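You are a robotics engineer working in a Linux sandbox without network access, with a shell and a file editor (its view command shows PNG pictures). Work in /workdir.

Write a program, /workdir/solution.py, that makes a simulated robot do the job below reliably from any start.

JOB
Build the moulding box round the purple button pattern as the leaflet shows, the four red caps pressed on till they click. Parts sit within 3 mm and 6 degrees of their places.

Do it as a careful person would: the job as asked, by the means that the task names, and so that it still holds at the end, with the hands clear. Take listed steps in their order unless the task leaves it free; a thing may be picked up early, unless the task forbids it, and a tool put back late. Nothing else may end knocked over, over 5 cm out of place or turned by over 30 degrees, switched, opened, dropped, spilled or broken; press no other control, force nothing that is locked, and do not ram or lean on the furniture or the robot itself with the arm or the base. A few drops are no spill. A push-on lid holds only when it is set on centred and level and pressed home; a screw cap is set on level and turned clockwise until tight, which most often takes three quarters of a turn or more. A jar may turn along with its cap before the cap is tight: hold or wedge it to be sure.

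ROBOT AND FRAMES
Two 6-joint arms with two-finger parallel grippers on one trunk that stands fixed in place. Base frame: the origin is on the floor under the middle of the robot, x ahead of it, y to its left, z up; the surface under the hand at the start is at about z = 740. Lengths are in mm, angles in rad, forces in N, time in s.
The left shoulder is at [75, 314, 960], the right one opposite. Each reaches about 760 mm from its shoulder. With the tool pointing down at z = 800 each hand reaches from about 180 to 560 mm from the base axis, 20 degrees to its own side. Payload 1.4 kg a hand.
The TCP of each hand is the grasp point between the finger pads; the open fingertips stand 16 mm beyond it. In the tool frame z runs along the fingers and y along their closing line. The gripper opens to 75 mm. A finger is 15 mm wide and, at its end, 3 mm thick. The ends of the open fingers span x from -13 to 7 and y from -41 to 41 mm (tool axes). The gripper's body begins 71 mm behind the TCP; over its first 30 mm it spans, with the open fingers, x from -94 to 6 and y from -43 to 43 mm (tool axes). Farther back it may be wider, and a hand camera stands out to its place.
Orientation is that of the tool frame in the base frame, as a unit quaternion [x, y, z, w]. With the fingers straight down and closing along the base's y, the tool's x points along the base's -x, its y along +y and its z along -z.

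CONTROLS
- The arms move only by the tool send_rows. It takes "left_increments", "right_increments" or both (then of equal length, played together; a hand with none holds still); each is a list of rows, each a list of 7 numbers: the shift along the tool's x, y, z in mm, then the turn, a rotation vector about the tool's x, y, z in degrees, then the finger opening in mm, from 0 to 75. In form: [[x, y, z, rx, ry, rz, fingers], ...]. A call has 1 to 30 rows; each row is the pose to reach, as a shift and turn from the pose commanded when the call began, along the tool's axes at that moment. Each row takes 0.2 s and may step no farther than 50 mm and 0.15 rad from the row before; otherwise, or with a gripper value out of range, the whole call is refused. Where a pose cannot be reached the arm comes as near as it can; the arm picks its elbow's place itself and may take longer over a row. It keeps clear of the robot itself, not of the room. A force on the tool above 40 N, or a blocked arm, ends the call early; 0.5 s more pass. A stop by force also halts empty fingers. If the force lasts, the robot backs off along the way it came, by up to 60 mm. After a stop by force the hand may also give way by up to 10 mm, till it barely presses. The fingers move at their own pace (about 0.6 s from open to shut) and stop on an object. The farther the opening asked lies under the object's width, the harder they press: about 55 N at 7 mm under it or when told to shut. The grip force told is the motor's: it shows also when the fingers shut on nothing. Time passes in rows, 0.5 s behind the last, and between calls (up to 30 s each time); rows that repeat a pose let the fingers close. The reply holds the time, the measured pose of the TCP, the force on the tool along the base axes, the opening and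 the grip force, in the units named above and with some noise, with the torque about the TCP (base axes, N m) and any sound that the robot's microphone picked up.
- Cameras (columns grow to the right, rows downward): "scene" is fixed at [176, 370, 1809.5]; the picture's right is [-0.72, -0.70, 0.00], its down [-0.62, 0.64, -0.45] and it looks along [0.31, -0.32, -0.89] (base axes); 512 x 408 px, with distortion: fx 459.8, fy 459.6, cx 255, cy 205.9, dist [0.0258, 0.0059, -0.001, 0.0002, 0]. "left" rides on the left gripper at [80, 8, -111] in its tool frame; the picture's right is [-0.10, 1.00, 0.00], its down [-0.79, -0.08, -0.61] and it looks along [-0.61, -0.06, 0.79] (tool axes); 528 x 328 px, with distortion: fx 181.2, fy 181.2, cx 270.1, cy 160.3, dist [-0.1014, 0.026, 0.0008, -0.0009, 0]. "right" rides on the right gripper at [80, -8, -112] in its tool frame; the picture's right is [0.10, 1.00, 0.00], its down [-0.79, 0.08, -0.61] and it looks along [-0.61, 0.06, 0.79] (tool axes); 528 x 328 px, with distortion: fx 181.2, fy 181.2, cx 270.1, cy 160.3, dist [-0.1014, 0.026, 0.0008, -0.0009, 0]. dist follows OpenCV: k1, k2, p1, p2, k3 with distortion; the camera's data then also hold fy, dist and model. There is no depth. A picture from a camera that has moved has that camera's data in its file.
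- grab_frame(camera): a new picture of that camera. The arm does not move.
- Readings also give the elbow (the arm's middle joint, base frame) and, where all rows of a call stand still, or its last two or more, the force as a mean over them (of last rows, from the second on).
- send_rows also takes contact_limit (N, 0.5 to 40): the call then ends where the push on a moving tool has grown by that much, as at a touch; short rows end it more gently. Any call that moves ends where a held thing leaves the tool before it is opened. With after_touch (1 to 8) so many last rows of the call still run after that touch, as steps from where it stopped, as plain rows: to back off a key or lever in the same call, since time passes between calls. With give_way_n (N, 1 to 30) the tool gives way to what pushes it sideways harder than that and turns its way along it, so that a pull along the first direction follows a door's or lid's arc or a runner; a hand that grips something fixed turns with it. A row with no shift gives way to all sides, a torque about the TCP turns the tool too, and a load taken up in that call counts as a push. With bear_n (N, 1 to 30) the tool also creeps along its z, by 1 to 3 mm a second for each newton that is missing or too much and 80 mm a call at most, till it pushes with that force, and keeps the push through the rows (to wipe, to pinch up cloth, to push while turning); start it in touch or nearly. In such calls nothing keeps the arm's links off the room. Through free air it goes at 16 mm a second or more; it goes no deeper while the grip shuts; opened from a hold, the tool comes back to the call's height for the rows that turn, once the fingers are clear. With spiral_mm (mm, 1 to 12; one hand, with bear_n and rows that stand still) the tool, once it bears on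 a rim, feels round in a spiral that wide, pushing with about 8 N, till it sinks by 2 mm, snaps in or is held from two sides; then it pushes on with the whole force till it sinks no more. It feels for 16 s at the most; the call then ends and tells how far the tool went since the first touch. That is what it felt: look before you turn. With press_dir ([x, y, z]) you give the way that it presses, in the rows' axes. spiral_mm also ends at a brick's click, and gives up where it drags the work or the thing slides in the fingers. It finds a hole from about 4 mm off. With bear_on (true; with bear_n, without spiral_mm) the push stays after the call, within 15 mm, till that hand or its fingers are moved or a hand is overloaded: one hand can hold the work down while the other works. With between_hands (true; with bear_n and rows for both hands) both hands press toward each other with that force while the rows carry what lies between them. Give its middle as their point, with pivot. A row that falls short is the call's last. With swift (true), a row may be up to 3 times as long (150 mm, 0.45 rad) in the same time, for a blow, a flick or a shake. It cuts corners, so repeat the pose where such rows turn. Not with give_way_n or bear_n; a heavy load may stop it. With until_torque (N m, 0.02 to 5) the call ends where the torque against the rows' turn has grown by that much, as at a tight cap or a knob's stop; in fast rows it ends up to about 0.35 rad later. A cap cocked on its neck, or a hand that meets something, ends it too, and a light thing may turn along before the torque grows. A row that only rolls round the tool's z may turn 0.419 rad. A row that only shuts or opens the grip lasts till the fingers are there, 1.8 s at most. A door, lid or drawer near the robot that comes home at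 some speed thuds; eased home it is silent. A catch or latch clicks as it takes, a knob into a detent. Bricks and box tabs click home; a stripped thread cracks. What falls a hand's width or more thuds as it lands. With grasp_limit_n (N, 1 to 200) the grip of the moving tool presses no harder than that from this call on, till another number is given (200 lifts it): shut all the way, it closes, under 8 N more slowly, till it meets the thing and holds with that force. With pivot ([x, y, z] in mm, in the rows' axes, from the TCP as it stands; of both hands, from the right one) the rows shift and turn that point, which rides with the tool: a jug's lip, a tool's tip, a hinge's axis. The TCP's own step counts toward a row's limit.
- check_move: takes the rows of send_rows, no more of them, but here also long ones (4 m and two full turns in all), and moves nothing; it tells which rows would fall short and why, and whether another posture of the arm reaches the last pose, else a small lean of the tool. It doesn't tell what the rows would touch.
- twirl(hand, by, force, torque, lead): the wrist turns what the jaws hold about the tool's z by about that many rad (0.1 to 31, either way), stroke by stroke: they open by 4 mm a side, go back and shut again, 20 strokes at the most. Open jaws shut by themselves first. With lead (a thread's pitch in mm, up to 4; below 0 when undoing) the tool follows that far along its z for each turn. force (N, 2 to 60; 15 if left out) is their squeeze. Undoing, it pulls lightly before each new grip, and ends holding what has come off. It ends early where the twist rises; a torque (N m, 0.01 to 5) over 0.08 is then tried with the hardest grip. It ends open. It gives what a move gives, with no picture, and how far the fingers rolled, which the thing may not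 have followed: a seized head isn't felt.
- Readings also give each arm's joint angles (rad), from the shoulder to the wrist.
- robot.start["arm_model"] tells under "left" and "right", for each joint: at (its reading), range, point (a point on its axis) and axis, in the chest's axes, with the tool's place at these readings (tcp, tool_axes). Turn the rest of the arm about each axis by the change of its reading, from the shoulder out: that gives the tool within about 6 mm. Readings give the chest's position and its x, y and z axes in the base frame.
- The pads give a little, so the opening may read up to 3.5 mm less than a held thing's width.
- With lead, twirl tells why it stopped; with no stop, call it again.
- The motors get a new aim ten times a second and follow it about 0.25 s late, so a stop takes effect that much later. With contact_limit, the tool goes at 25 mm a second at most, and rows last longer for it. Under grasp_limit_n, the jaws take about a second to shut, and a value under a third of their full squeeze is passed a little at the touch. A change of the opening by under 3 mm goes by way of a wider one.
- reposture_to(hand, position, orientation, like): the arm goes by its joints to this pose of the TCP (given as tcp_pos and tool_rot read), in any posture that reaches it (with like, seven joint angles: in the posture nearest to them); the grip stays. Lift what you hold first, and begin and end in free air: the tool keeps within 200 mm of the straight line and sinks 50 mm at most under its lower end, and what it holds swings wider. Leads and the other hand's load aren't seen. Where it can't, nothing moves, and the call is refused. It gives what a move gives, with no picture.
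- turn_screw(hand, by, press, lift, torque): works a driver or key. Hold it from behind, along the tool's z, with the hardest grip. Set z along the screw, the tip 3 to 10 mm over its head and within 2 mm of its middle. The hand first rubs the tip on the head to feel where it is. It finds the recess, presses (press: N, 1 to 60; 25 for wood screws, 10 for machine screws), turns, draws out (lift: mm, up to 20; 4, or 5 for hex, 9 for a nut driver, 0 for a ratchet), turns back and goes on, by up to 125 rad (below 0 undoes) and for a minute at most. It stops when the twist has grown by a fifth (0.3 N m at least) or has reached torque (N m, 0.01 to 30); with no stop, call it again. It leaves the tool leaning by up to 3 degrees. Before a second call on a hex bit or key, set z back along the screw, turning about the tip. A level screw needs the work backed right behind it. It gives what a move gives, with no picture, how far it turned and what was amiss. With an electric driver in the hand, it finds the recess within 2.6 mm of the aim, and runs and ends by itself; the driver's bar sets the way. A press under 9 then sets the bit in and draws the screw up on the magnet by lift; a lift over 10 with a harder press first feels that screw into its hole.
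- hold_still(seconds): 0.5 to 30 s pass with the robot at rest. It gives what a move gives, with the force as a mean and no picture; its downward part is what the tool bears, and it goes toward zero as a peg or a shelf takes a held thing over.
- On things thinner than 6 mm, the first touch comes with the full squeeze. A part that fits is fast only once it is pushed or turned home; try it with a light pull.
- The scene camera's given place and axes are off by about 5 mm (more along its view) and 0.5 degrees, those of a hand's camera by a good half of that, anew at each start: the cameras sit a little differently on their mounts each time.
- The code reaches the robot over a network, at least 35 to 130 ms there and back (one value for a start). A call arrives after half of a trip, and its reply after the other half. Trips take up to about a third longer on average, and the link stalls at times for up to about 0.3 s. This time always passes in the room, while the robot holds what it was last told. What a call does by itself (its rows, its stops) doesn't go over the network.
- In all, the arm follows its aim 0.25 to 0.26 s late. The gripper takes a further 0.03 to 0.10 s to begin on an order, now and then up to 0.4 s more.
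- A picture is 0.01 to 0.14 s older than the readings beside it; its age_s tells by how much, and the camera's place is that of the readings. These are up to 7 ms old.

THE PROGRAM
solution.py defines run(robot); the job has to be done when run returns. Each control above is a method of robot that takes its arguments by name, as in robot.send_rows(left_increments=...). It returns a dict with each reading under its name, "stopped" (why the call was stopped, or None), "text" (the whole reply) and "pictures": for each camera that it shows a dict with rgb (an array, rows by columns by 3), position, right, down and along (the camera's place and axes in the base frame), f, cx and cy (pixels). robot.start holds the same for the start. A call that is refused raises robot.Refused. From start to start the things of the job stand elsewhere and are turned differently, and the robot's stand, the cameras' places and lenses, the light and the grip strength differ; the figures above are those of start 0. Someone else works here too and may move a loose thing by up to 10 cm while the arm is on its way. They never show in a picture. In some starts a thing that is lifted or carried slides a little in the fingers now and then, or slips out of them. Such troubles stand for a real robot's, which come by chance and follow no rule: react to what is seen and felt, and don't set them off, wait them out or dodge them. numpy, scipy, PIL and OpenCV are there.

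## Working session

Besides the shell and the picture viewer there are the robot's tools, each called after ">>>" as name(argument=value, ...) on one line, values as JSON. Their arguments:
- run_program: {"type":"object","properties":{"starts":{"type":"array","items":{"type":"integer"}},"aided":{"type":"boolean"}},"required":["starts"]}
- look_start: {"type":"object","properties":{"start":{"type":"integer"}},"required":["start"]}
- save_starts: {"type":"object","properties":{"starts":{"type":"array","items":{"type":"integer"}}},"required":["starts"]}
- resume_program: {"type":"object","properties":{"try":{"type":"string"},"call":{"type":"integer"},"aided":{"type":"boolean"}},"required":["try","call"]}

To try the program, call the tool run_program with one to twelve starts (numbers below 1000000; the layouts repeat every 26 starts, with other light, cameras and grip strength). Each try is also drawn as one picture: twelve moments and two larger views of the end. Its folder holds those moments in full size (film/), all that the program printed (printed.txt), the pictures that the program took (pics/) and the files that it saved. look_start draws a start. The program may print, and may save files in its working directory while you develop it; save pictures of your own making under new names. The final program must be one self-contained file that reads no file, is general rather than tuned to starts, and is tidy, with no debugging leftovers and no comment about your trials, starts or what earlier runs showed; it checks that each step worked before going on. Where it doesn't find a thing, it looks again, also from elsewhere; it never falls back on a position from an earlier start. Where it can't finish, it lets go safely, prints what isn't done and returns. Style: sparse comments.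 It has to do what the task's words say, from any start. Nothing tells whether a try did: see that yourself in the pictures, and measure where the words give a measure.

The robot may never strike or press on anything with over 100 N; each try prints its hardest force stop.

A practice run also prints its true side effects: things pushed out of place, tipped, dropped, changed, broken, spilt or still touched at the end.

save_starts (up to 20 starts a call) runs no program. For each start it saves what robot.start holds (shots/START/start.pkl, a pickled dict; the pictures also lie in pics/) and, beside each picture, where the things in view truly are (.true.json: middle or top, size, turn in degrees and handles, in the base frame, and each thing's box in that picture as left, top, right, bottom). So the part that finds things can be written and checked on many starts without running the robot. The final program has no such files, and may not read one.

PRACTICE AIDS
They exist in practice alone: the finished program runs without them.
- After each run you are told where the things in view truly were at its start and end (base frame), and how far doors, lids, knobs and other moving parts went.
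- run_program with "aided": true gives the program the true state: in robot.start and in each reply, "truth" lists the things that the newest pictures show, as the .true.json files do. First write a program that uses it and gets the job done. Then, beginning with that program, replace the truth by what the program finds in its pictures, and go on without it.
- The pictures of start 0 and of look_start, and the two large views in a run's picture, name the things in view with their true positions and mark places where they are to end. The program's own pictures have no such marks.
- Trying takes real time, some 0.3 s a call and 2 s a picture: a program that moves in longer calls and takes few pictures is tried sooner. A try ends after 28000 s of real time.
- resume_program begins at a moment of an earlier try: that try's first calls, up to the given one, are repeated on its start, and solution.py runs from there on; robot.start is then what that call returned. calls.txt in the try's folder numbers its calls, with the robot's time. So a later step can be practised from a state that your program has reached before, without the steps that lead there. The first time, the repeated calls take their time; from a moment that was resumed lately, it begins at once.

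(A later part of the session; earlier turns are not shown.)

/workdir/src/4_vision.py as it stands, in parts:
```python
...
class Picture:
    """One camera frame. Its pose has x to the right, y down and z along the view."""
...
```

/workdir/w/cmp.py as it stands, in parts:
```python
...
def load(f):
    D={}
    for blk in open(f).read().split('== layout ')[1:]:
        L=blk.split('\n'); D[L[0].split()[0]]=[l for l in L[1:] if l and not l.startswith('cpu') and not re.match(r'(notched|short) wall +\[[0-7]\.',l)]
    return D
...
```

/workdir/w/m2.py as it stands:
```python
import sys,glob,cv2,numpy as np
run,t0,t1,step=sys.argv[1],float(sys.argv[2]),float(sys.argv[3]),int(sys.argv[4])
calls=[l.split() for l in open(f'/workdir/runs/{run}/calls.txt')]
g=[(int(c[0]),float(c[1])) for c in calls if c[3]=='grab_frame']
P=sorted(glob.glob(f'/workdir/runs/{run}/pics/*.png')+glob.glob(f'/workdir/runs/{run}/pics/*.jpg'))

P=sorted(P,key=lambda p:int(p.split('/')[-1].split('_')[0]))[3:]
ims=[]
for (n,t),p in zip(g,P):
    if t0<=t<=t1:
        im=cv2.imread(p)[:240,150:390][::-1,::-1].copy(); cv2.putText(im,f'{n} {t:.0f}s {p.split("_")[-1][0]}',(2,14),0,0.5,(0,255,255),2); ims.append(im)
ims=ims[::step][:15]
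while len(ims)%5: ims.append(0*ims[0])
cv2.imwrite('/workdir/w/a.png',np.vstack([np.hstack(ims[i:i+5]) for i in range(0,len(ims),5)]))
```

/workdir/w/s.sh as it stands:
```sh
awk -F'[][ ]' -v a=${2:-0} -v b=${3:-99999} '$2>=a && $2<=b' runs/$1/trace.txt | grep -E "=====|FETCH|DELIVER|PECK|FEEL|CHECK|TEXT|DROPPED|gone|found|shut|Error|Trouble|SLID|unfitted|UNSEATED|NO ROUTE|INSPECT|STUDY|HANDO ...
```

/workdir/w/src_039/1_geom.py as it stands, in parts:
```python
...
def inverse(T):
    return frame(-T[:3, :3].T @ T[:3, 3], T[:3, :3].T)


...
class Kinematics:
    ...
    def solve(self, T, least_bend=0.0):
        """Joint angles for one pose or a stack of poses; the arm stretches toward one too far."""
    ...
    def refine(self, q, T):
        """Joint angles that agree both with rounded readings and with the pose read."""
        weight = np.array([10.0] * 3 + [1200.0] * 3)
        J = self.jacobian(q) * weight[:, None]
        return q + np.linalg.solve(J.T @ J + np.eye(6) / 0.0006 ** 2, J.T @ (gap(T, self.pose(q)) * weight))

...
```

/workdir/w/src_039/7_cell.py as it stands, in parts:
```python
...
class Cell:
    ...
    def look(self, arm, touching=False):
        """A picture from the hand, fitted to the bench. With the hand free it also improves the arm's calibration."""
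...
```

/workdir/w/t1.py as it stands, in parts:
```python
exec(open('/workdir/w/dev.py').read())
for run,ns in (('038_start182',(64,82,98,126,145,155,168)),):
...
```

View /workdir/w/a.png

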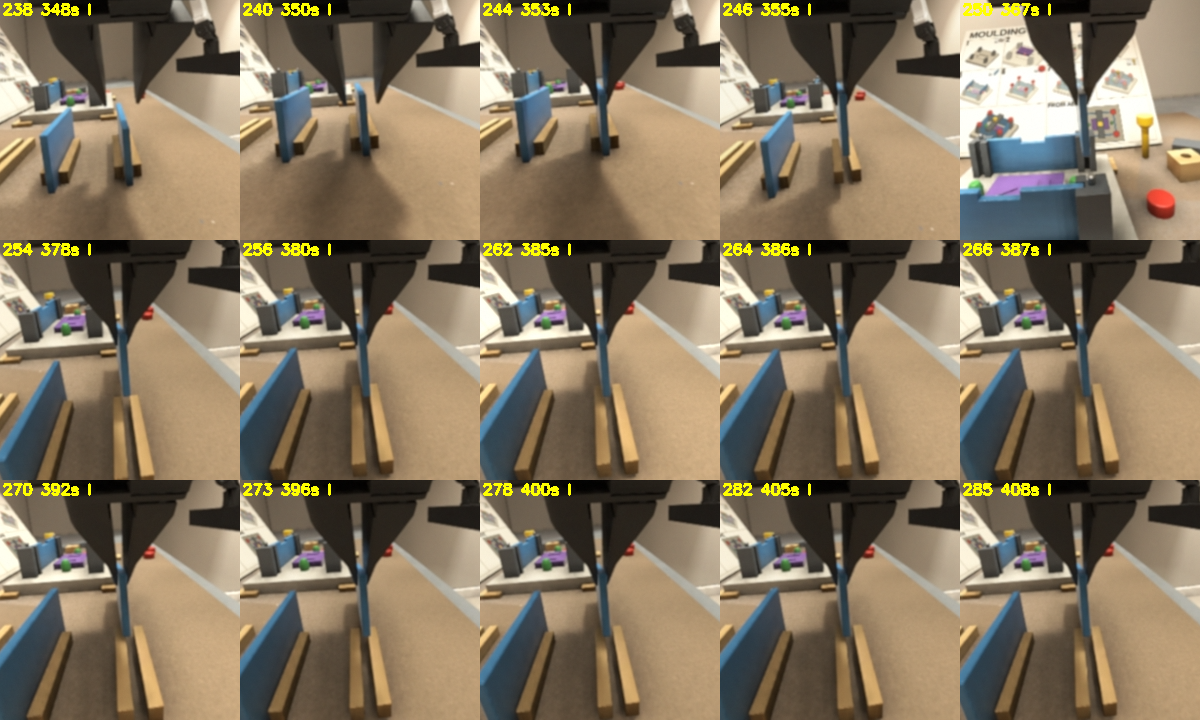

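```bash
cd /workdir && cat > w/pf.py <<'E'
import cv2,numpy as np,glob
def pics(run):
    calls=[l.split() for l in open(f'/workdir/runs/{run}/calls.txt')]
    g=[int(c[0]) for c in calls if c[3]=='grab_frame']
    P=sorted(glob.glob(f'/workdir/runs/{run}/pics/*.png'),key=lambda p:int(p.split('/')[-1].split('_')[0]))[3:]
    return dict(zip(g,P))
E
python3 - <<'E'
exec(open('w/pf.py').read())
rows=[]
for run,ns in (('043_start525',(244,246,250,254,256)),('040_start186',(421,423,427,429,468))):
    ims=[]; P=pics(run)
    for n in ns:
        im=cv2.imread(P[n])[70:180,240:300][::-1,::-1]
        im=cv2.resize(im,None,fx=4,fy=4,interpolation=cv2.INTER_CUBIC); cv2.putText(im,str(n),(2,14),0,0.5,(0,255,255),2); ims.append(im)
    rows.append(np.hstack(ims))
cv2.imwrite('w/a.png',np.vstack(rows))
E
cat w/dev.py; cat src/x_log.py | sed -n 5,40p
```

```text
import pickle, sys, time, glob, json, os
sys.path.insert(0,'/workdir/w')
for f in sorted(glob.glob('/workdir/src/[1-9x]*_*.py'), key=lambda f: f.replace('x_log', '8x')):
    if '/ex' not in f: exec(compile(open(f).read(),f,'exec'))
np.set_printoptions(precision=2,suppress=True,linewidth=200)
def shots(run):
    L=pickle.load(open(f'/workdir/runs/{run}/log.pkl','rb')); out=[]
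    K={h:Kinematics(L[0]['arm_model'][h],L[0]['chest position']) for h in SIDES}
    mount={h:inverse(K[h].pose(K[h].joints_of(L[0],h)))@Picture(L[0]['pictures'][h]).read for h in SIDES}
    for r in L:
        if 'time_s' in r: last=r
        for c,d in r['pictures'].items():
            p=Picture(d); p.cam=c; p.reply=last; p.tag=r['tag']; p.truth=r.get('truth'); p.data=d
            if c!='scene': p.width=last[c+'_width']; p.mount=mount[c]; p.kin=K[c]; p.q=K[c].joints_of(last,c); p.qc=r.get('qc',{}).get(c)
            out.append(p)
    return out
def overlay(p,bodies,s=3,at=None,half=60,gamma=0.8,flip=True):
    E=Edges(p,bodies,2); off,ok=E.find(p,2)
    im=cv2.resize((255*(np.clip(p.raw,0,255)/255)**gamma).astype(np.uint8)[:,:,::-1],None,fx=s,fy=s,interpolation=cv2.INTER_CUBIC)
    for i,(u,t) in enumerate(zip(E.uv,E.tangent)):
        c=(0,255,0) if ok[i] and abs(off[i])<0.7 else (0,0,255)
        a,b=((u+0.5+k*0.5*t)*s-0.5 for k in (-1,1))
        cv2.line(im,tuple(int(v*16) for v in a),tuple(int(v*16) for v in b),c,1,cv2.LINE_AA,4)
    if at is not None: im=cv2.getRectSubPix(im,(2*half*s,2*half*s),tuple(float(round(v)) for v in p.pixels(np.array(at,float))*s))
    return im[::-1,::-1].copy() if flip and p.size[0]>520 else im
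from mont import mont
LAY=pickle.load(open('/workdir/w/layouts.pkl','rb'))
def origin_of(th): return np.array(min([t['centre'] for t in th if 'notched' in t['name']]))-[30,245,24]
def kind_of(name):
    n=name.split()
    return KINDS.get(n[-1]) or (KINDS[n[0]+' wall'] if n[-1]=='wall' else None)
def true_parts(i):
    th=LAY[i%26]; b=origin_of(th); out=[]
    for t in th:
        k=kind_of(t['name'])
        if k is None: continue
        c=np.array(t['centre'])-b; R=turn(Z,t['yaw']+(90 if k.name=='bridge' else 0)); h=k.shape.corners[:,2].max()/2
        if t['tilt']>50: R=turn(Z,40*i)@turn(X,90)
        elif t['tilt']>10: R=turn(X if abs(c[1])>360 else -Y,t['tilt'])
        p=Part(k,frame(c,R)@frame((0,0,-h))); p.tilt=t['tilt']; out.append(p)
    return b,out
class Run:
    def __init__(self,name):
        self.log,self.kept=pickle.load(open(f'/workdir/runs/{name}/log.pkl','rb')); self.name=name
        self.first=0
        for f in glob.glob(f'/workdir/runs/{name}/first_*'): self.first=int(f.split('_')[-1])
    def pic(self,n):
        k=self.kept.get(n); r=self.log[n-self.first][2]; d=list(r['pictures'].values())[0]
        if k is None: return Picture(d)
        p=Picture(d,k['balance'] if k['balance'] is not None else (1,1,1)); p.pose=k['pose']; p.k=k; p.truth=r.get('truth')
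        if k['side']:
            p.tool=k.get('true_tool',k['tool']); p.robot=[Body(hand_shape(round(2*k['opening'])),p.tool)]
            p.held=k['held'] and Body(KINDS[k['held'][0]].shape,p.tool@k['held'][1],True)
        else: p.held=None
        p.parts=[Body(KINDS[n].shape,T,True) for n,T,s in k['parts'] if T is not None]
        p.names=[n for n,T,s in k['parts'] if T is not None]
        return p
    def view(self,n,s=3,half=70,at=None,over=True,hand=False):
        p=self.pic(n)
        if n not in self.kept: return cv2.resize(np.uint8(p.raw)[:,:,::-1],None,fx=s,fy=s)
        B=[Body(BOARD,marked=True),Body(BASE,marked=True)]+p.parts+[Body(b.shape,b.pose,hand) for b in p.robot]+([p.held] if p.held else [])
        if at is None and half: at=apply(p.tool,[0,0,22])
        if over: im=overlay(p,B,s,at,half)
        else:
            im=cv2.resize((255*(np.clip(p.raw,0,255)/255)**0.8).astype(np.uint8)[:,:,::-1],None,fx=s,fy=s,interpolation=cv2.INTER_CUBIC)
            if at is not None: im=cv2.getRectSubPix(im,(2*half*s,2*half*s),tuple(float(round(v)) for v in p.pixels(np.array(at,float))*s))
            im=im[::-1,::-1].copy() if p.size[0]>520 else im
        cv2.putText(im,str(n),(4,16),0,0.6,(0,255,255),2); return im
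class Tap:
    """Development only: records every call."""
    def __init__(self, robot):
        self.inner, self.start, self.Refused, self.log, self.calls = robot, robot.start, robot.Refused, [('start', {}, robot.start)], 0
        self.file = open('trace.txt', 'w'); self.t = 0; self.truth = robot.start.get('truth'); self.kept = {}
    def __getattr__(self, name):
        if name.startswith('__'): raise AttributeError(name)
        def call(**kw):
            if self.calls > BUDGET: raise KeyboardInterrupt('budget')
            r = getattr(self.inner, name)(**kw); self.log.append((name, kw, r)); self.calls += 1
            self.t = r.get('time_s', self.t)
            if name == 'grab_frame': self.truth = r.get('truth')
            extra = [l for l in r['text'].split('\n') if not l.startswith(('left_', 'right_', 'left joints', 'right joints', 'time_s', 'chest', 'truth', 'stops so far')) and name != 'grab_frame']
            if extra: note('TEXT', ' | '.join(extra)[:400])
            return r
        return call
    def __reduce__(self): return (str, ('tap',))
TAP = None; BUDGET = 1300
def note(*a):
    if TAP: print(f'[{TAP.calls} {TAP.t:.0f}s]', *[f'{x:.2f}' if isinstance(x, float) else x for x in a], file=TAP.file, flush=True)
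def keep(picture, arm, bench):
    if TAP: TAP.kept[TAP.calls] = dict(pose=picture.pose, side=arm and arm.side, tool=arm and picture.pose @ inverse(arm.mount), opening=arm and arm.opening, q=arm and arm.q, balance=arm and arm.balance,
        held=arm and arm.held and (arm.held.kind.name, arm.in_hand), parts=[(p.kind.name, p.pose, p.seat is not None) for p in bench.parts])
def logged(f):
    def run(robot):
        global TAP
        TAP = Tap(robot)
        try: f(TAP)
        except BaseException:
            note(traceback.format_exc()); print(traceback.format_exc()[-600:])
        finally:
            pickle.dump((TAP.log, TAP.kept), open('log.pkl', 'wb')); print('cpu', round(time.process_time()), 'calls', TAP.calls)
    return run
def deg(v): return np.asarray(v) * [1, 1, 1, 57.3, 57.3, 57.3]
def _picture(data, balance, state):
    p = Picture.__new__(Picture); p.raw = np.float32(data); p.rebalance(balance); vars(p).update(state); return p
```

View /workdir/w/a.png

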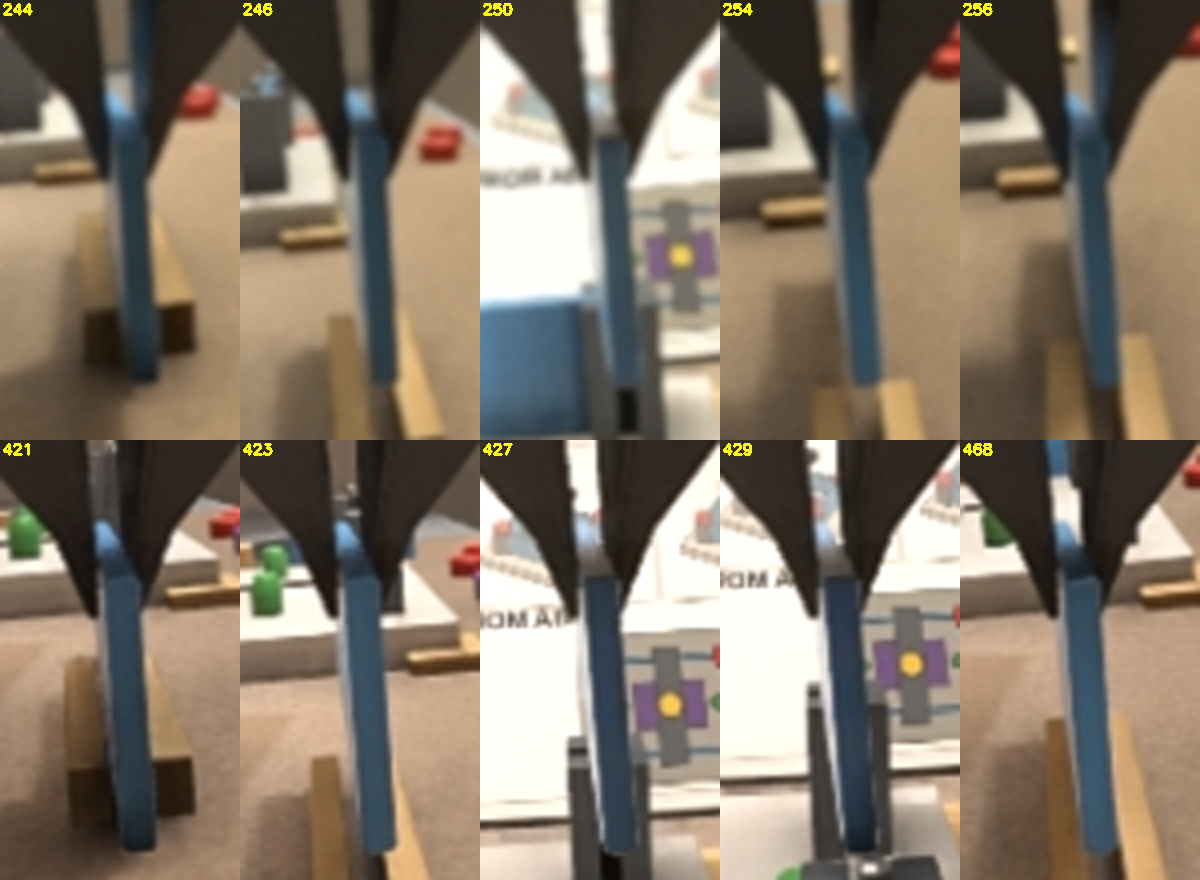

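```bash
cd /workdir && sed -n 148,290p src/4_vision.py; grep -B1 "SLID" runs/03[4-9]_*/trace.txt runs/04*/trace.txt | grep -v "^--" | sed 's/runs.//; s/.trace.txt//' | paste - - | awk '{$1=$1};1' | sed -E 's/ 0[0-9]+_start[0-9]+:\[[0-9]+ [0-9]+s\]//' | cut -c1-120 | head -30
```

```text
        piece = np.searchsorted(total, marks)
        return line[piece], start[piece] + (1 - (total[piece] - marks) / length[piece]) / cuts[line[piece]]

    def describe(self, picture, bodies):
        probes = self.uv[:, None] + self.normal[:, None] * np.array([-0.5, 0.5, -1.8, 1.8])[:, None]
        rays = picture.rays(probes.reshape(-1, 2))
        _, body, stuff, normal = cast(picture.pose[:3, 3], rays, bodies)
        red, purple, plate = (stuff == STUFF.index(name) for name in ("red", "purple", "plate"))
        glare, mirroring, on_plate = np.reshape([red & (normal[:, 2] > 0.5) & (rays[:, 2] > -0.27),
                                                 purple & (np.abs(normal[:, 2]) < 0.3) & ((normal * rays).sum(1) > -0.45),
                                                 plate], (3, -1, 4))
        glossy = glare.any(1) | mirroring[:, 2:].any(1) & on_plate.any(1)
        shade = np.where(stuff == STUFF.index("paper"), 1, 0.58 + 0.42 * np.clip(normal[:, 2], -0.4, 1))
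        look = features(PALETTE[stuff] * shade[:, None]).reshape(-1, 4, 3)
        body, stuff = body.reshape(-1, 4), stuff.reshape(-1, 4)
        self.step = look[:, 1] - look[:, 0]
        self.contrast = np.linalg.norm(self.step, axis=1)
        plain = np.linalg.norm(look[:, 2:] - look[:, :2], axis=2).max(1) < 0.5 * self.contrast
        on_hand = (stuff[:, :2] == STUFF.index("finger")).all(1)
        certain = (body[:, :2] >= 0).all(1) | (np.linalg.norm(self.step[:, 1:], axis=1) > 0.8)
        self.select(plain & (self.contrast > 0.25) & certain & ~on_hand & ~glossy)

    def select(self, keep):
        for name, value in list(vars(self).items()):
            setattr(self, name, value[keep])

    def motion(self, about):
        """Change of each pixel as the point is nudged about a centre: n x 2 x 6."""
        arm = self.points - about
        return np.concatenate([self.slopes, np.cross(arm[:, None], self.slopes)], -1)

    def across(self, picture, offsets):
        """The picture's colours along each normal."""
        line = self.uv[:, None] + self.normal[:, None] * offsets[:, None]
        return sum(sample(picture.rgb, line + t * self.tangent[:, None]) for t in (-0.7, 0, 0.7)) / 3

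    def supported(self, picture):
        """Which points lie on some edge of the picture; glossy faces take on any colour."""
        look = features(self.across(picture, np.arange(-2.5, 2.6, 0.5)))
        rise = np.linalg.norm(look[:, 4:] - look[:, :-4], axis=2)
        return rise[:, 1:-1].max(1) > np.maximum(rise[:, [0, -1]].max(1), 0.12)

    def find(self, picture, reach):
        """Offsets along the normals to the picture's edges, and whether there is one."""
        s = np.arange(-reach - 2.5, reach + 2.6, 0.5)
        rgb = self.across(picture, s)
        look = features(rgb)
        rise = (look[:, 4:] - look[:, :-4]) @ (self.step / self.contrast[:, None] ** 2)[:, :, None]
        rise = rise[:, 3:-3, 0]
        score = np.minimum(rise, 0.6 + 0.1 * rise) * np.exp(-0.5 * (s[5:-5] / (1.2 * reach)) ** 2)
        rows, k = np.arange(len(rgb)), score.argmax(1)
        found = rise[rows, k] > 0.22
        window = rgb[rows[:, None], k[:, None] + np.arange(11)]
        change = window[:, 8:10].mean(1) - window[:, 1:3].mean(1)
        change -= 0.5 * change.mean(1, keepdims=True)
        slope = np.einsum("nkc,nc->nk", window[:, 2:] - window[:, :-2], unit(change))
        slope = np.maximum(slope - 0.35 * slope[:, 2:7].max(1, keepdims=True), 0) + 1e-9
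        bloom = 0.35 * np.clip(look[rows, k + 9, 0] - look[rows, k + 1, 0], -1.6, 1.6)
        return s[k + 5] + slope @ np.arange(-2, 2.1, 0.5) / slope.sum(1) + bloom, found


def search(picture, edges, about, spread, blurs, hidden, tries=400):
    """The nudge of the edges, within the given covariance, that lays them best on the picture."""
    some = RNG.permutation(len(edges.uv))[:320]
    arm, normal = (edges.points[some] - about).astype(np.float32), edges.normal[some].astype(np.float32)
    step = (edges.step[some] / edges.contrast[some, None] ** 2).astype(np.float32)
    root, view = np.linalg.cholesky(spread + 1e-12 * np.eye(6)), picture.pose[:3, :3]
    draws = RNG.normal(size=(3 * tries, 6))
    draws[0] = 0
    for blur in blurs:
        image = cv2.GaussianBlur(picture.features, (0, 0), blur * 0.7)
        image[hidden] = np.nan
        nudges = draws @ root.T
        R = (view.T @ Rotation.from_rotvec(nudges[:, 3:]).as_matrix()).astype(np.float32)
        t = ((about + nudges[:, :3] - picture.pose[:3, 3]) @ view).astype(np.float32)
        local = arm @ R.transpose(0, 2, 1) + t[:, None]
        uv = picture.bend(local[..., :2] / np.maximum(local[..., 2:], 10)) * np.float32(picture.focal)
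        uv += np.float32(picture.centre)
        rise = ((sample(image, uv + normal * blur) - sample(image, uv - normal * blur)) * step).sum(-1)
        rise = np.where(picture.inside(uv, 1) & np.isfinite(rise), np.clip(rise, -0.2, 0.7), 0.12)
        score = rise.mean(1) - 0.002 * (draws ** 2).sum(1)
        elite = draws[np.argsort(-score)[:tries // 20]]
        jitter = np.cov(elite.T) * 0.5 + 0.002 * np.eye(6)
        parents = elite[(RNG.random(tries) ** 2 * len(elite)).astype(int)]
        draws = np.vstack([elite[:5], parents + RNG.multivariate_normal(np.zeros(6), jitter, tries)])
    return root @ elite[0]


def robust_step(design, offsets, found, information, pull, scale, noise=0.8):
    """Robust least squares with a prior that pulls the step toward pull."""
    step = np.zeros(design.shape[1])
    for width in (2 * scale, 1.4 * scale, scale, scale):
        weight = found / (1 + ((offsets - design @ step) / width) ** 2) ** 2 / noise ** 2
        total = design.T @ (design * weight[:, None]) + information
        step = np.linalg.solve(total, design.T @ (weight * offsets) + information @ pull)
    return step, total, offsets - design @ step


class Fit:
    """The motion that lays bodies' edges on pictures. Each view is (picture, moving bodies, still bodies)."""

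    def __init__(self, views, about, spread, reaches=(3, 2), searches=()):
        self.views, self.about, self.nudge, self.spread = views, about, np.zeros(6), spread
        self.quality, self.closeness, self.count, self.agreeing = 0.0, 0.0, 0, [np.zeros(0, bool)] * len(views)
        for k, blurs in enumerate(searches):
            picture = views[-1][0]
            edges = self.edges(*views[-1], 4)
            if len(edges.uv) >= 12:
                hidden = cv2.dilate(np.uint8(picture.stuff(picture.robot) >= 0), np.ones((7, 7))) > 0
                self.advance(search(picture, edges, about + self.nudge[:3], spread / 8 ** k, blurs, hidden))
        for reach in reaches:
            rows = [self.rows(view, reach) for view in views]
            design, offsets, found = (np.concatenate(column) for column in zip(*rows))
            if len(offsets) < 8:
                return
            step, total, rest = robust_step(design, offsets, found, np.linalg.inv(spread), -self.nudge, 0.4 * reach)
            self.advance(step)
            agreeing = found & (np.abs(rest) < 1)
            self.spread, self.count, self.quality = np.linalg.inv(total), len(offsets), float(agreeing.mean())
            self.closeness = float(np.mean(found * np.exp(-(rest / 0.7) ** 2)))
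            self.agreeing = np.split(agreeing, np.cumsum([len(row[1]) for row in rows])[:-1])

    @property
    def motion(self):
        return pivoted(self.about, self.nudge)

    @property
    def shares(self):
        """For each view, the share of its points that agree with the fit."""
        return [float(points.mean()) if len(points) >= 12 else 0.0 for points in self.agreeing]

    def outline(self):
        """The edge points in the last view, and which of them lie on some edge of its picture."""
        edges = self.edges(*self.views[-1], 2)
        return edges.uv, edges.supported(self.views[-1][0]) if len(edges.uv) >= 12 else np.zeros(len(edges.uv), bool)

    @property
    def support(self):
        return float(self.outline[1].sum() / max(len(self.outline[1]), 1))

    def refutes(self, other):
        """Whether the picture clearly bears out this fit and not the other, where their outlines differ."""
034_start164-[106 154s] refutes 18 1.00 24 0.38 SLID [ 0.89 -0.15 -4.64 4.23 0.17 0.99]
034_start166-[236 344s] refutes 49 0.94 35 0.03 SLID [-0.57 -2.31 1.2 -4.59 3.91 0.16]
034_start166-[530 721s] refutes 103 0.83 126 0.39 SLID [-2.14 -0.11 2.44 -0.13 1.61 0.99]
037_start191-[468 645s] refutes 143 0.99 208 0.00 SLID [ 8.19 -8.07 -0.1 0.84 -1.32 -1.23]
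038_start205-[304 417s] refutes 16 0.88 14 0.29 SLID [ 0.48 0.04 0.08 -0.02 0.32 0.3 ]
039_start194-[472 622s] refutes 108 0.81 119 0.34 SLID [ 3.46 -0.14 -2.87 6.79 2.73 1.69]
040_start186-[429 624s] refutes 25 0.92 11 0.18 SLID [-4.26 -0.41 1.59 -0.28 -9.19 -1.21]
040_start190-[325 524s] refutes 15 0.93 16 0.50 SLID [ 0.26 -2.42 -6.81 0.82 -0.13 -0.43]
041_start269-[540 740s] refutes 158 0.99 199 0.01 SLID [ 6.41 -6.06 0.64 0.17 -0.69 0.74]
042_start285-[512 675s] refutes 95 0.88 213 0.05 SLID [18.73 -0.06 1.21 -0.64 1.51 -0.34]
044_start520-[245 340s] refutes 29 0.97 45 0.36 SLID [ 0.7 0.74 -10.79 1.59 0.28 -0.01]
044_start520-[259 358s] refutes 74 0.99 41 0.02 SLID [-0.29 1.32 -1.31 -1.47 3.66 0.13]
```

```bash
cd /workdir && python3 -c "
import cv2
im=cv2.imread('runs/043_start520/film.png')[:600]; cv2.imwrite('w/b.png',im)"
```

```text
(no output)
```

View /workdir/w/b.png

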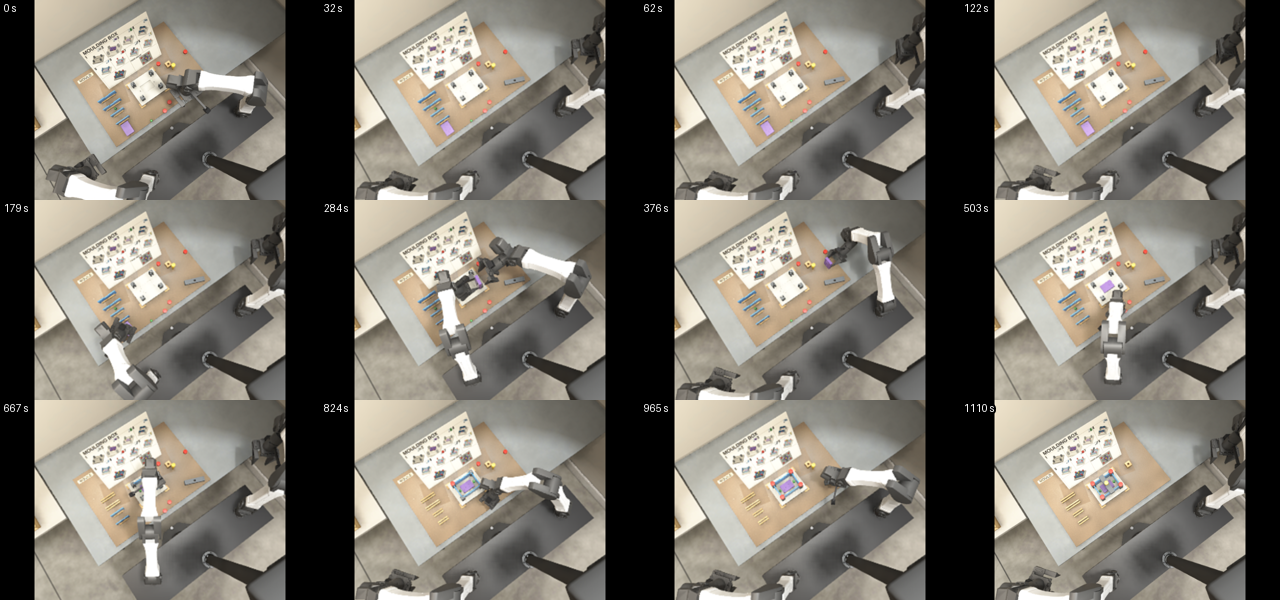

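```bash
cd /workdir && head -14 runs/043_start520/calls.txt | paste -s; head -14 runs/044_start520/calls.txt | paste -s; python3 w/m2.py 043_start520 205 300 1; sh w/s.sh 044_start520 30 75 | cut -c1-130; sh w/s.sh 044_start520 225 275 | cut -c1-130
```

```text
1 2.6 s send_rows	2 3.4 s reposture_to	3 7.8 s send_rows	4 8.6 s reposture_to	5 8.7 s grab_frame	6 15.0 s send_rows	7 15.8 s reposture_to	8 15.9 s grab_frame	9 19.7 s send_rows	10 20.5 s reposture_to	11 20.6 s grab_frame	12 23.5 s send_rows	13 24.3 s reposture_to	14 24.4 s grab_frame
1 2.6 s send_rows	2 3.4 s reposture_to	3 7.8 s send_rows	4 8.7 s reposture_to	5 8.7 s grab_frame	6 15.2 s send_rows	7 16.0 s reposture_to	8 16.1 s grab_frame	9 19.9 s send_rows	10 20.6 s reposture_to	11 20.7 s grab_frame	12 23.6 s send_rows	13 24.4 s reposture_to	14 24.5 s grab_frame
[35 57s] found pattern [-144.73  252.52    8.01] 0.00
[35 57s] found cone [-193.32  105.05   10.01] 0.00
[35 57s] found cone [  2.49 245.48  10.01] 0.00
[35 57s] found cap [  54.86 -350.43    7.01] 0.00
[35 57s] found cap [-163.61  -56.96    7.01] 0.00
[35 57s] found cap [  90.79 -152.18    7.01] 0.00
[35 57s] found pin [   6.28 -208.21   52.01] 0.00
[35 57s] found cap [-191.77   -0.06    7.01] 0.00
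[35 57s] found bridge [-143.6  -272.36   12.01] 0.00
[35 57s] ===== pattern
[35 57s] FETCH pattern left 0.30 [-145.64  251.99    8.05] lean 30.09 opening 72 rise 22.38
[39 68s] FETCH pattern left 0.40 [-145.5   252.14    7.91] lean 48.15 opening 72 rise 24.62
[49 82s] shut 0.93 53.20 54
[52 84s] DELIVER False [ -50. -280.    0.] tilt 0.00 lean 46.51 depth 0
[65 104s] FETCH pattern right 0.70 [ -48.59 -279.74    8.03] lean 36.08 opening 64 rise 22.56
[225 316s] FEEL [-0.02  0.31 -4.85  0.43  0.06 -0.03] read [ 0.19 -0.13 -3.16]
[229 320s] CHECK notched wall 0.92 1.00 195 [0.79 0.24 2.61] [ 0.28 -0.74  0.24 -1.02  2.33 -0.59] [2.04 1.93 1.88]
[229 320s] ===== notched wall
[229 320s] FETCH notched wall left 0.00 [ 89.27 244.81  22.45] lean 13.57 opening 24.00 rise 41.63
[242 338s] shut 0.97 5.30 6.00
[245 340s] SLID [  0.7    0.74 -10.79   1.59   0.28  -0.01]
[245 340s] DELIVER True [-52.   0.  20.] tilt 0.00 lean 13.10 depth 48.00
[254 353s] PECK 0 0 0 read [-0.25  0.46 -6.59]
[256 353s] FEEL [-0.47  1.24 -7.81  0.44  0.72 -0.23] read [ 0.43  1.39 -6.36]
[259 358s] SLID [-0.29  1.32 -1.31 -1.47  3.66  0.13]
[259 358s] FEEL [-3.18  0.72  1.38 -0.9   3.63  0.25] read [-2.78  0.13  2.4 ]
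[263 362s] CHECK notched wall 1.00 0.91 188 [ 1.11 -1.69  2.55] [-1.09  0.23 -1.69 -1.47  2.03  0.48] [2.03 1.91 1.92]
[263 362s] ===== short wall
[263 362s] FETCH short wall left 0.35 [-89.93 244.91  23.88] lean 35.98 opening 24.00 rise 27.06
[272 375s] shut 0.88 5.40 6.00
[275 377s] DELIVER True [  0. -68.  28.] tilt 0.00 lean 36.02 depth 40.00
```

View /workdir/w/a.png

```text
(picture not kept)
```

```bash
cd /workdir && md5sum solution.py w/solution_043.py; python3 w/m2.py 043_start520 55 207 2; cp w/a.png w/b.png; python3 w/m2.py 043_start520 290 470 2
```

```text
c6cf7b539d0ba29dda6d9bc35b2abde8  solution.py
c6cf7b539d0ba29dda6d9bc35b2abde8  w/solution_043.py
```

View /workdir/w/b.png

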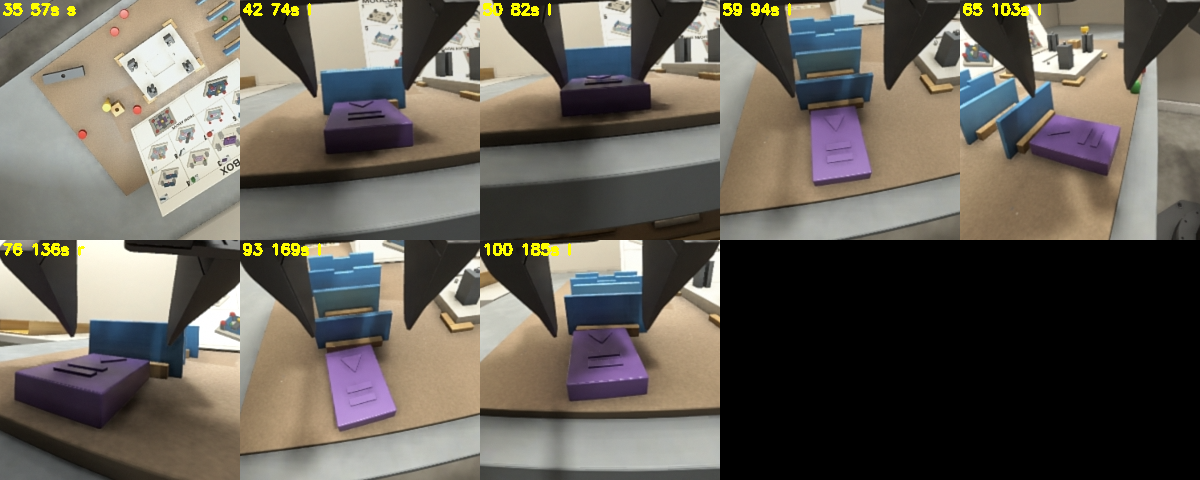

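View /workdir/w/a.png

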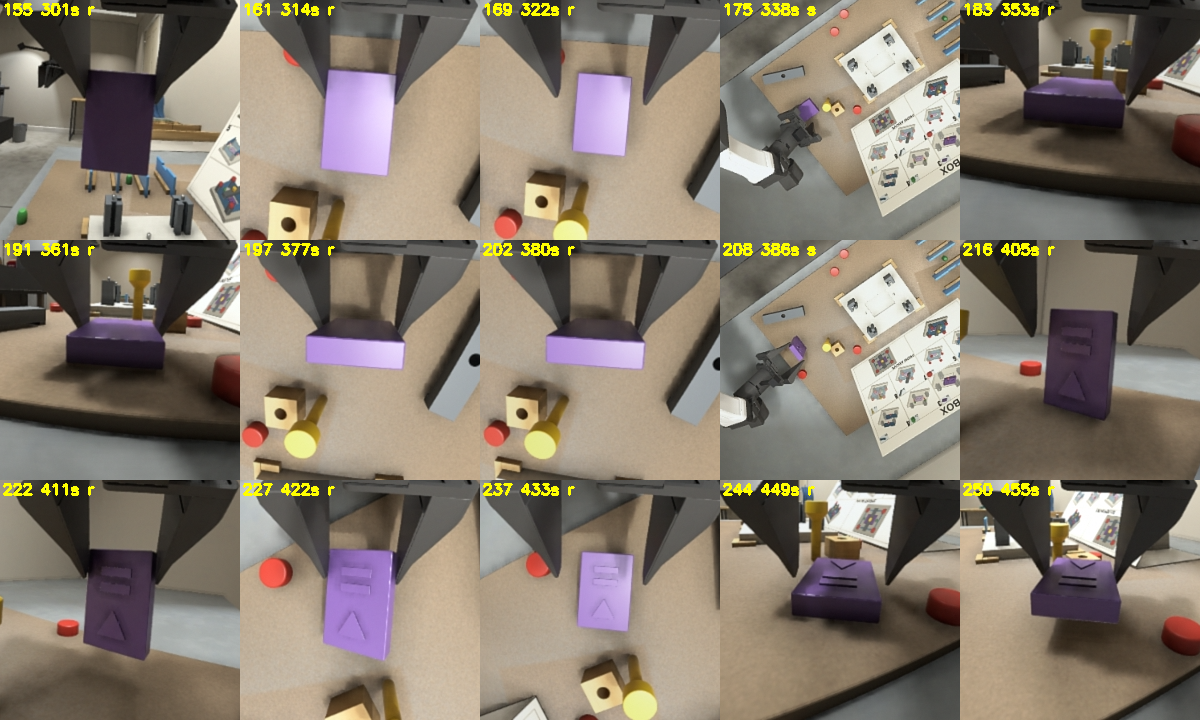

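```bash
cd /workdir && sed -n '/^def relief_evidence/,/^def find_base/p' src/4_vision.py; grep -n "relief" src/*.py | cut -c1-150; sed -n '/^class Part/,/^class Bench/p' src/5_bench.py | head -50; sed -n '/    def read_relief/,/    def discover/p' src/5_bench.py; sed -n '/    def reconsider/,/^$/p' src/5_bench.py
```

```text
def relief_evidence(picture, pose):
    """How much better each edge of the pattern's relief shows at this pose than turned end for end."""
    ends = np.array([(a, b) for ring in RELIEF for a, b in zip(ring, ring[1:] + ring[:1]) if math.dist(a, b) > 10], float)
    lines = ends[:, :1] + (ends[:, 1:] - ends[:, :1]) * np.linspace(0.15, 0.85, 9)[:, None]
    offsets, normals = np.linspace(-2.5, 2.5, 9), unit(ends[:, 1] - ends[:, 0])[:, ::-1] * [1, -1]
    flat = lines[:, :, None] + normals[:, None, None] * offsets[:, None]
    contrasts, shown, eye = [], True, picture.pose[:3, 3]
    for sign in (1, -1):
        points = apply(pose, np.concatenate([sign * flat, 17 + 0 * flat[..., :1]], -1))
        middles = points[:, :, 4].reshape(-1, 3)
        clear = np.isinf(cast(eye, unit(middles - eye), picture.robot)[0]) & picture.inside(picture.pixels(middles))
        shown &= clear.reshape(len(ends), -1).mean(1) > 0.7
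        light = np.median(sample(picture.features, picture.pixels(points))[..., 0], axis=1)
        contrasts.append(np.sqrt(np.ptp(light - np.outer(light @ offsets, offsets) / (2 * offsets @ offsets), axis=1)))
    return (contrasts[0] - contrasts[1])[shown]


class Patch:
    """The piece of a picture round a place, as evidence for or against a part's silhouette there."""

    CELLS = 72

    def __init__(self, picture, kind, place, others):
        self.picture, self.kind = picture, kind
        eye, middle = picture.pose[:3, 3], picture.pixels(place)
        half = min(np.linalg.norm(picture.slopes(place), 2) * (1.3 * kind.radius + 14), 260)
        self.corner, self.step = middle - half, 2 * half / self.CELLS
        uv = self.corner + self.step * np.stack(np.meshgrid(*[np.arange(self.CELLS)] * 2), -1)
        rays = picture.rays(uv.reshape(-1, 2))
        depth, body, stuff, _ = cast(eye, rays, others + picture.robot)
        height = eye[2] + rays[:, 2] * np.minimum(depth, 1e4)
        hidden = (depth < norm(place - eye)) & (height > max(place[2] - kind.middle[2] + 2, 2))
        stuff = np.where(body < 0, -1, stuff).reshape(uv.shape[:2])
        vote = 2 * sample(picture.coloured(kind.colour), uv) - 1
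        alike = made_of(stuff, kind.colour, "paper")
        if kind.colour == "grey":
            alike |= (stuff < 0) | made_of(stuff, "post", "steel", "plate", "finger", "table")
        doubtful = cv2.dilate(np.uint8(alike), np.ones((3, 3))) > 0
        vote[doubtful] = np.minimum(vote[doubtful], 0)
        for name, darker in (("table", 0.08), ("plate", 0.15), ("paper", 0.2)) if kind.colour == "grey" else ():
            light, pale = sample(picture.features, uv)[..., 0], made_of(stuff, name)
            if pale.any():
                dip = cv2.morphologyEx(np.where(pale, light, np.median(light[pale])), cv2.MORPH_BLACKHAT, np.ones((19, 19)))
                vote[pale] += np.clip((dip[pale] - darker) * 6, -0.5, 0.3)
        vote[(hidden.reshape(vote.shape) & (vote < 0)) | ~picture.inside(uv, 0)] = 0
        self.vote = np.float32(vote)

    def silhouettes(self, poses):
        outlines = [np.int32(16 * np.clip((self.picture.pixels(placed(poses, s.corners)) - self.corner) / self.step,
                                          -500, 500)) for s in self.kind.shape.solids if s.marked]
        for hulls in zip(*outlines):
            canvas = np.zeros(self.vote.shape, np.uint8)
            for hull in hulls:
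                cv2.fillConvexPoly(canvas, cv2.convexHull(hull), 1, cv2.LINE_8, 4)
            yield canvas

    def scores(self, poses):
        return np.array([np.vdot(self.vote, canvas) for canvas in self.silhouettes(poses)])

    def tally(self, pose):
        """Shares of the silhouette that speak for the part and, its blurred rim aside, against it."""
        inside = next(self.silhouettes(pose[None])) > 0
        votes = np.array([self.vote[inside], -cv2.dilate(self.vote, np.ones((3, 3)))[inside]])
        return np.maximum(votes, 0).sum(1) / max(inside.sum(), 1)
src/3_kit.py:150:    relief = [Solid([(x, y, z) for x, y in ring for z in (16, 18)], "purple", False) for ring in RELIEF]
src/3_kit.py:154:        Kind("pattern", [box((-39.95, 39.95), (-26.95, 26.95), (0, 16), "purple", 0.7)] + relief, 8, 1, [over] + sides,
src/4_vision.py:311:def relief_evidence(picture, pose):
src/4_vision.py:312:    """How much better each edge of the pattern's relief shows at this pose than turned end for end."""
src/5_bench.py:9:        self.kind, self.fell, self.seat, self.relief = kind, fell, None, ()
src/5_bench.py:206:                    part.relief, found[part] = (), poses
src/5_bench.py:270:    def read_relief(self, part, picture):
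src/5_bench.py:271:        """Turn the pattern end for end if its relief says so. One that has fallen and shows none lies face down."""
src/5_bench.py:276:        part.relief = np.r_[part.relief, relief_evidence(picture, pose)]
src/5_bench.py:277:        note('relief', part.relief.sum(), len(part.relief), part.relief[-7:])  #dbg
src/5_bench.py:278:        if part.fell and len(part.relief) > 9 and abs(part.relief.mean()) < 0.035:
src/5_bench.py:280:        elif part.relief.sum() < 0:
src/5_bench.py:281:            pose, part.relief = pose @ frame(R=turn(Z, 180)), -part.relief
src/5_bench.py:296:            self.read_relief(part, picture)
src/9_job.py:123:        arm.held, arm.held_width, part.relief = part, width, part.relief if part.upright else ()
src/9_job.py:300:            bench.read_relief(part, pictures[-1])
class Part:
    """A part's pose, the pictures that have shown it there, and whether that is enough to grasp it by."""

    def __init__(self, kind, pose=None, fell=False):
        self.kind, self.fell, self.seat, self.relief = kind, fell, None, ()
        self.leniency = 0.0  # mm of their usual room that the fingers may do without to get at it
        self.put(pose)

    def put(self, pose):
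        self.pose, self.sightings, self.sure = pose, [], False

    @property
    def middle(self):
        return apply(self.pose, self.kind.middle)

    @property
    def upright(self):
        return self.pose[2, 2] > 0.8

    def body(self, marked=False):
        return Body(self.kind.shape, self.pose, marked)


def varied(kind, pose, nudges):
    """The pose nudged about the part's middle in several ways."""
    motions = np.tile(np.eye(4), (len(nudges), 1, 1))
    middle = apply(pose, kind.middle)
    motions[:, :3, :3] = Rotation.from_rotvec(nudges[:, 3:]).as_matrix()
    motions[:, :3, 3] = middle + nudges[:, :3] - motions[:, :3, :3] @ middle
    return motions @ pose


def dropped(kind, poses, ground):
    poses = poses.copy()
    poses[..., 2, 3] += ground.lift(placed(poses, kind.points))
    return poses


def settled(kind, pose, ground):
    """The pose in which the part comes to rest if it may tip but not slide."""
    a = np.arange(16) * math.pi / 8
    tips = np.vstack([np.zeros(6), np.c_[np.zeros((16, 3)), np.cos(a), np.sin(a), 0 * a]])
    for degrees in (5, 2, 0.7):
        for _ in range(9):
            options = dropped(kind, varied(kind, pose, tips * math.radians(degrees)), ground)
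            best = np.argmin(options[:, 2, :3] @ kind.middle + options[:, 2, 3] + 0.01 * tips.any(1))
            pose = options[best]
            if best == 0:
                break
    up = pose[:3, np.abs(pose[2, :3]).argmax()]
    def read_relief(self, part, picture):
        """Turn the pattern end for end if its relief says so. One that has fallen and shows none lies face down."""
        if part.kind.name != "pattern" or abs(part.pose[2, 2]) < 0.8:
            return
        over = frame(2 * part.kind.middle, turn(X, 180))
        pose = part.pose if part.pose[2, 2] > 0 else part.pose @ over
        part.relief = np.r_[part.relief, relief_evidence(picture, pose)]
        note('relief', part.relief.sum(), len(part.relief), part.relief[-7:])  #dbg
        if part.fell and len(part.relief) > 9 and abs(part.relief.mean()) < 0.035:
            pose = pose @ over
        elif part.relief.sum() < 0:
            pose, part.relief = pose @ frame(R=turn(Z, 180)), -part.relief
        part.pose = pose

    def locate(self, part, picture, doubt=5.0):
        """Measure a part anew, with the earlier pictures unless it has shifted since. False if it isn't there."""
        before, sighting, options = part.pose, self.sighting(part, picture), []
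        for earlier, searches in [(part.sightings[-2:], ())] + [([], (WIDE, NARROW)[doubt < 3:])] * 3:
            part.pose = before
            share = self.measure_resting(part, earlier + [sighting], doubt, searches).shares[-1]
            options.append((share + 0.15 * (not searches), len(options), part.pose, earlier + [sighting]))
            note('locate', part.kind.name, len(earlier), share, deg(gap(part.pose, before)), part.middle, angle(part.pose[:3, 2], Z))  #dbg
            if max(options)[0] > 0.85:
                break
        if max(options)[0] > 0.68:
            part.pose, part.sightings = max(options)[2:]
            self.read_relief(part, picture)
            return True
        part.pose = before
        pro, con = self.shows(picture, part)
        note('  colour', pro, con)  #dbg
        return bool(part.sightings) and con < max(0.15, pro / 2)

    def gone(self, part, pictures):
        pro, con = np.mean([self.shows(picture, part) for picture in pictures], axis=0)
        return con > 0.4 and con > 2 * pro

    def review(self, picture):
        """Check the loose parts nearby against a new picture, and look in it for those that have been moved."""
        for part in self.standing():
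            if part.seat is None and norm(part.middle - picture.pose[:3, 3]) < 400 and self.gone(part, [picture]):
                note('gone', part.kind.name, part.middle)  #dbg
                part.put(None)
        self.discover([picture])

    def reconsider(self, part, pictures):
        """Take a part's pose afresh from close pictures of the place where it was, unless that is hidden in them."""
        if part.sightings and max(self.shows(picture, part).sum() for picture in pictures) < 0.12:
            return
        place, level = part.middle, apply(part.pose, part.kind.points)[:, 2].min()
        poses = self.guesses(part, pictures[0], pictures[0].pixels(place), level, pictures)
        if not self.gone(part, pictures):
            poses.append(part.pose)
        if poses:
            self.identify(part, poses, pictures)
        else:
            part.put(None)
        self.discover(pictures)
    def reconsider(self, part, pictures):
        """Take a part's pose afresh from close pictures of the place where it was, unless that is hidden in them."""
        if part.sightings and max(self.shows(picture, part).sum() for picture in pictures) < 0.12:
            return
        place, level = part.middle, apply(part.pose, part.kind.points)[:, 2].min()
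        poses = self.guesses(part, pictures[0], pictures[0].pixels(place), level, pictures)
        if not self.gone(part, pictures):
            poses.append(part.pose)
        if poses:
            self.identify(part, poses, pictures)
        else:
            part.put(None)
        self.discover(pictures)
```

```bash
cd /workdir && export OMP_NUM_THREADS=1; ls runs/044_start520 | grep state | head -3; sed -n 41,54p src/x_log.py | cut -c1-220; cat > w/rl.py <<'E'
exec(open('/workdir/w/dev.py').read()); exec(open('/workdir/w/pf.py').read())
def offline(job,P,n):
    f=P[n]; d=json.load(open(f.replace('.png','.json'))); d['rgb']=cv2.imread(f)[:,:,::-1].copy()
    arm=job.arms['right' in f]
    def shoot():
        p=Picture(d,arm.balance); T=p.read@inverse(arm.read_mount); arm.q=arm.kin.refine(arm.kin.solve(T),T); return p
    arm.shoot=shoot; arm.reply[arm.side+'_width']=73
    return job.look(arm,True)
E
python3 - <<'E'
exec(open('/workdir/w/rl.py').read())
P=pics('043_start520'); print(open(P[59].replace('.png','.json')).read()[:300].replace('\n',''))
E
```

```text
state_0_35.pkl
state_10_436.pkl
state_11_466.pkl
Picture.__reduce__ = lambda p: (_picture, (np.uint8(p.raw), p.rgb.sum((0, 1)) / p.raw.sum((0, 1)), {k: v for k, v in vars(p).items() if k not in ('raw', 'rgb', 'features', 'warm', 'tint')}))
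def _kind(name): return KINDS[name]
class _P(pickle.Pickler):
    def persistent_id(self, o): return 'robot' if isinstance(o, Tap) else ('kind', o.name) if isinstance(o, Kind) else ('cls', o.__name__) if (isinstance(o, type) or o is _picture) and globals().get(o.__name__) is o else
class _U(pickle.Unpickler):
    def persistent_load(self, i): return TAP if i == 'robot' else KINDS[i[1]] if i[0] == 'kind' else KINDS[i[1]].shape if i[0] == 'shape' else globals()[i[1]]
def checkpoint(job):
    fixture, job.bench.fixture = job.bench.fixture, None; k = sum(p.seat is not None for p in job.bench.parts)
    with open(f'state_{k}_{TAP.calls}.pkl', 'wb') as f: _P(f).dump(job)
    job.bench.fixture = fixture
def restore(path):
    job = _U(open(path, 'rb')).load(); job.bench.fixture = Ground([Body(BOARD), Body(BASE)])
    if TAP: TAP.calls = int(path.split('_')[-1][:-4]); open(f'first_{TAP.calls}', 'w')
    return job
{"position": [274.1, 291.7, 937.7], "right": [0.2028, 0.979, 0.0231], "down": [0.6441, -0.1511, 0.7499], "along": [0.7376, -0.1372, -0.6612], "f": 181.2, "cx": 270.1, "cy": 160.3, "fy": 181.2, "dist": [-0.1014, 0.026, 0.0008, -0.0009, 0], "model": "radial", "age_s": 0.015}
```

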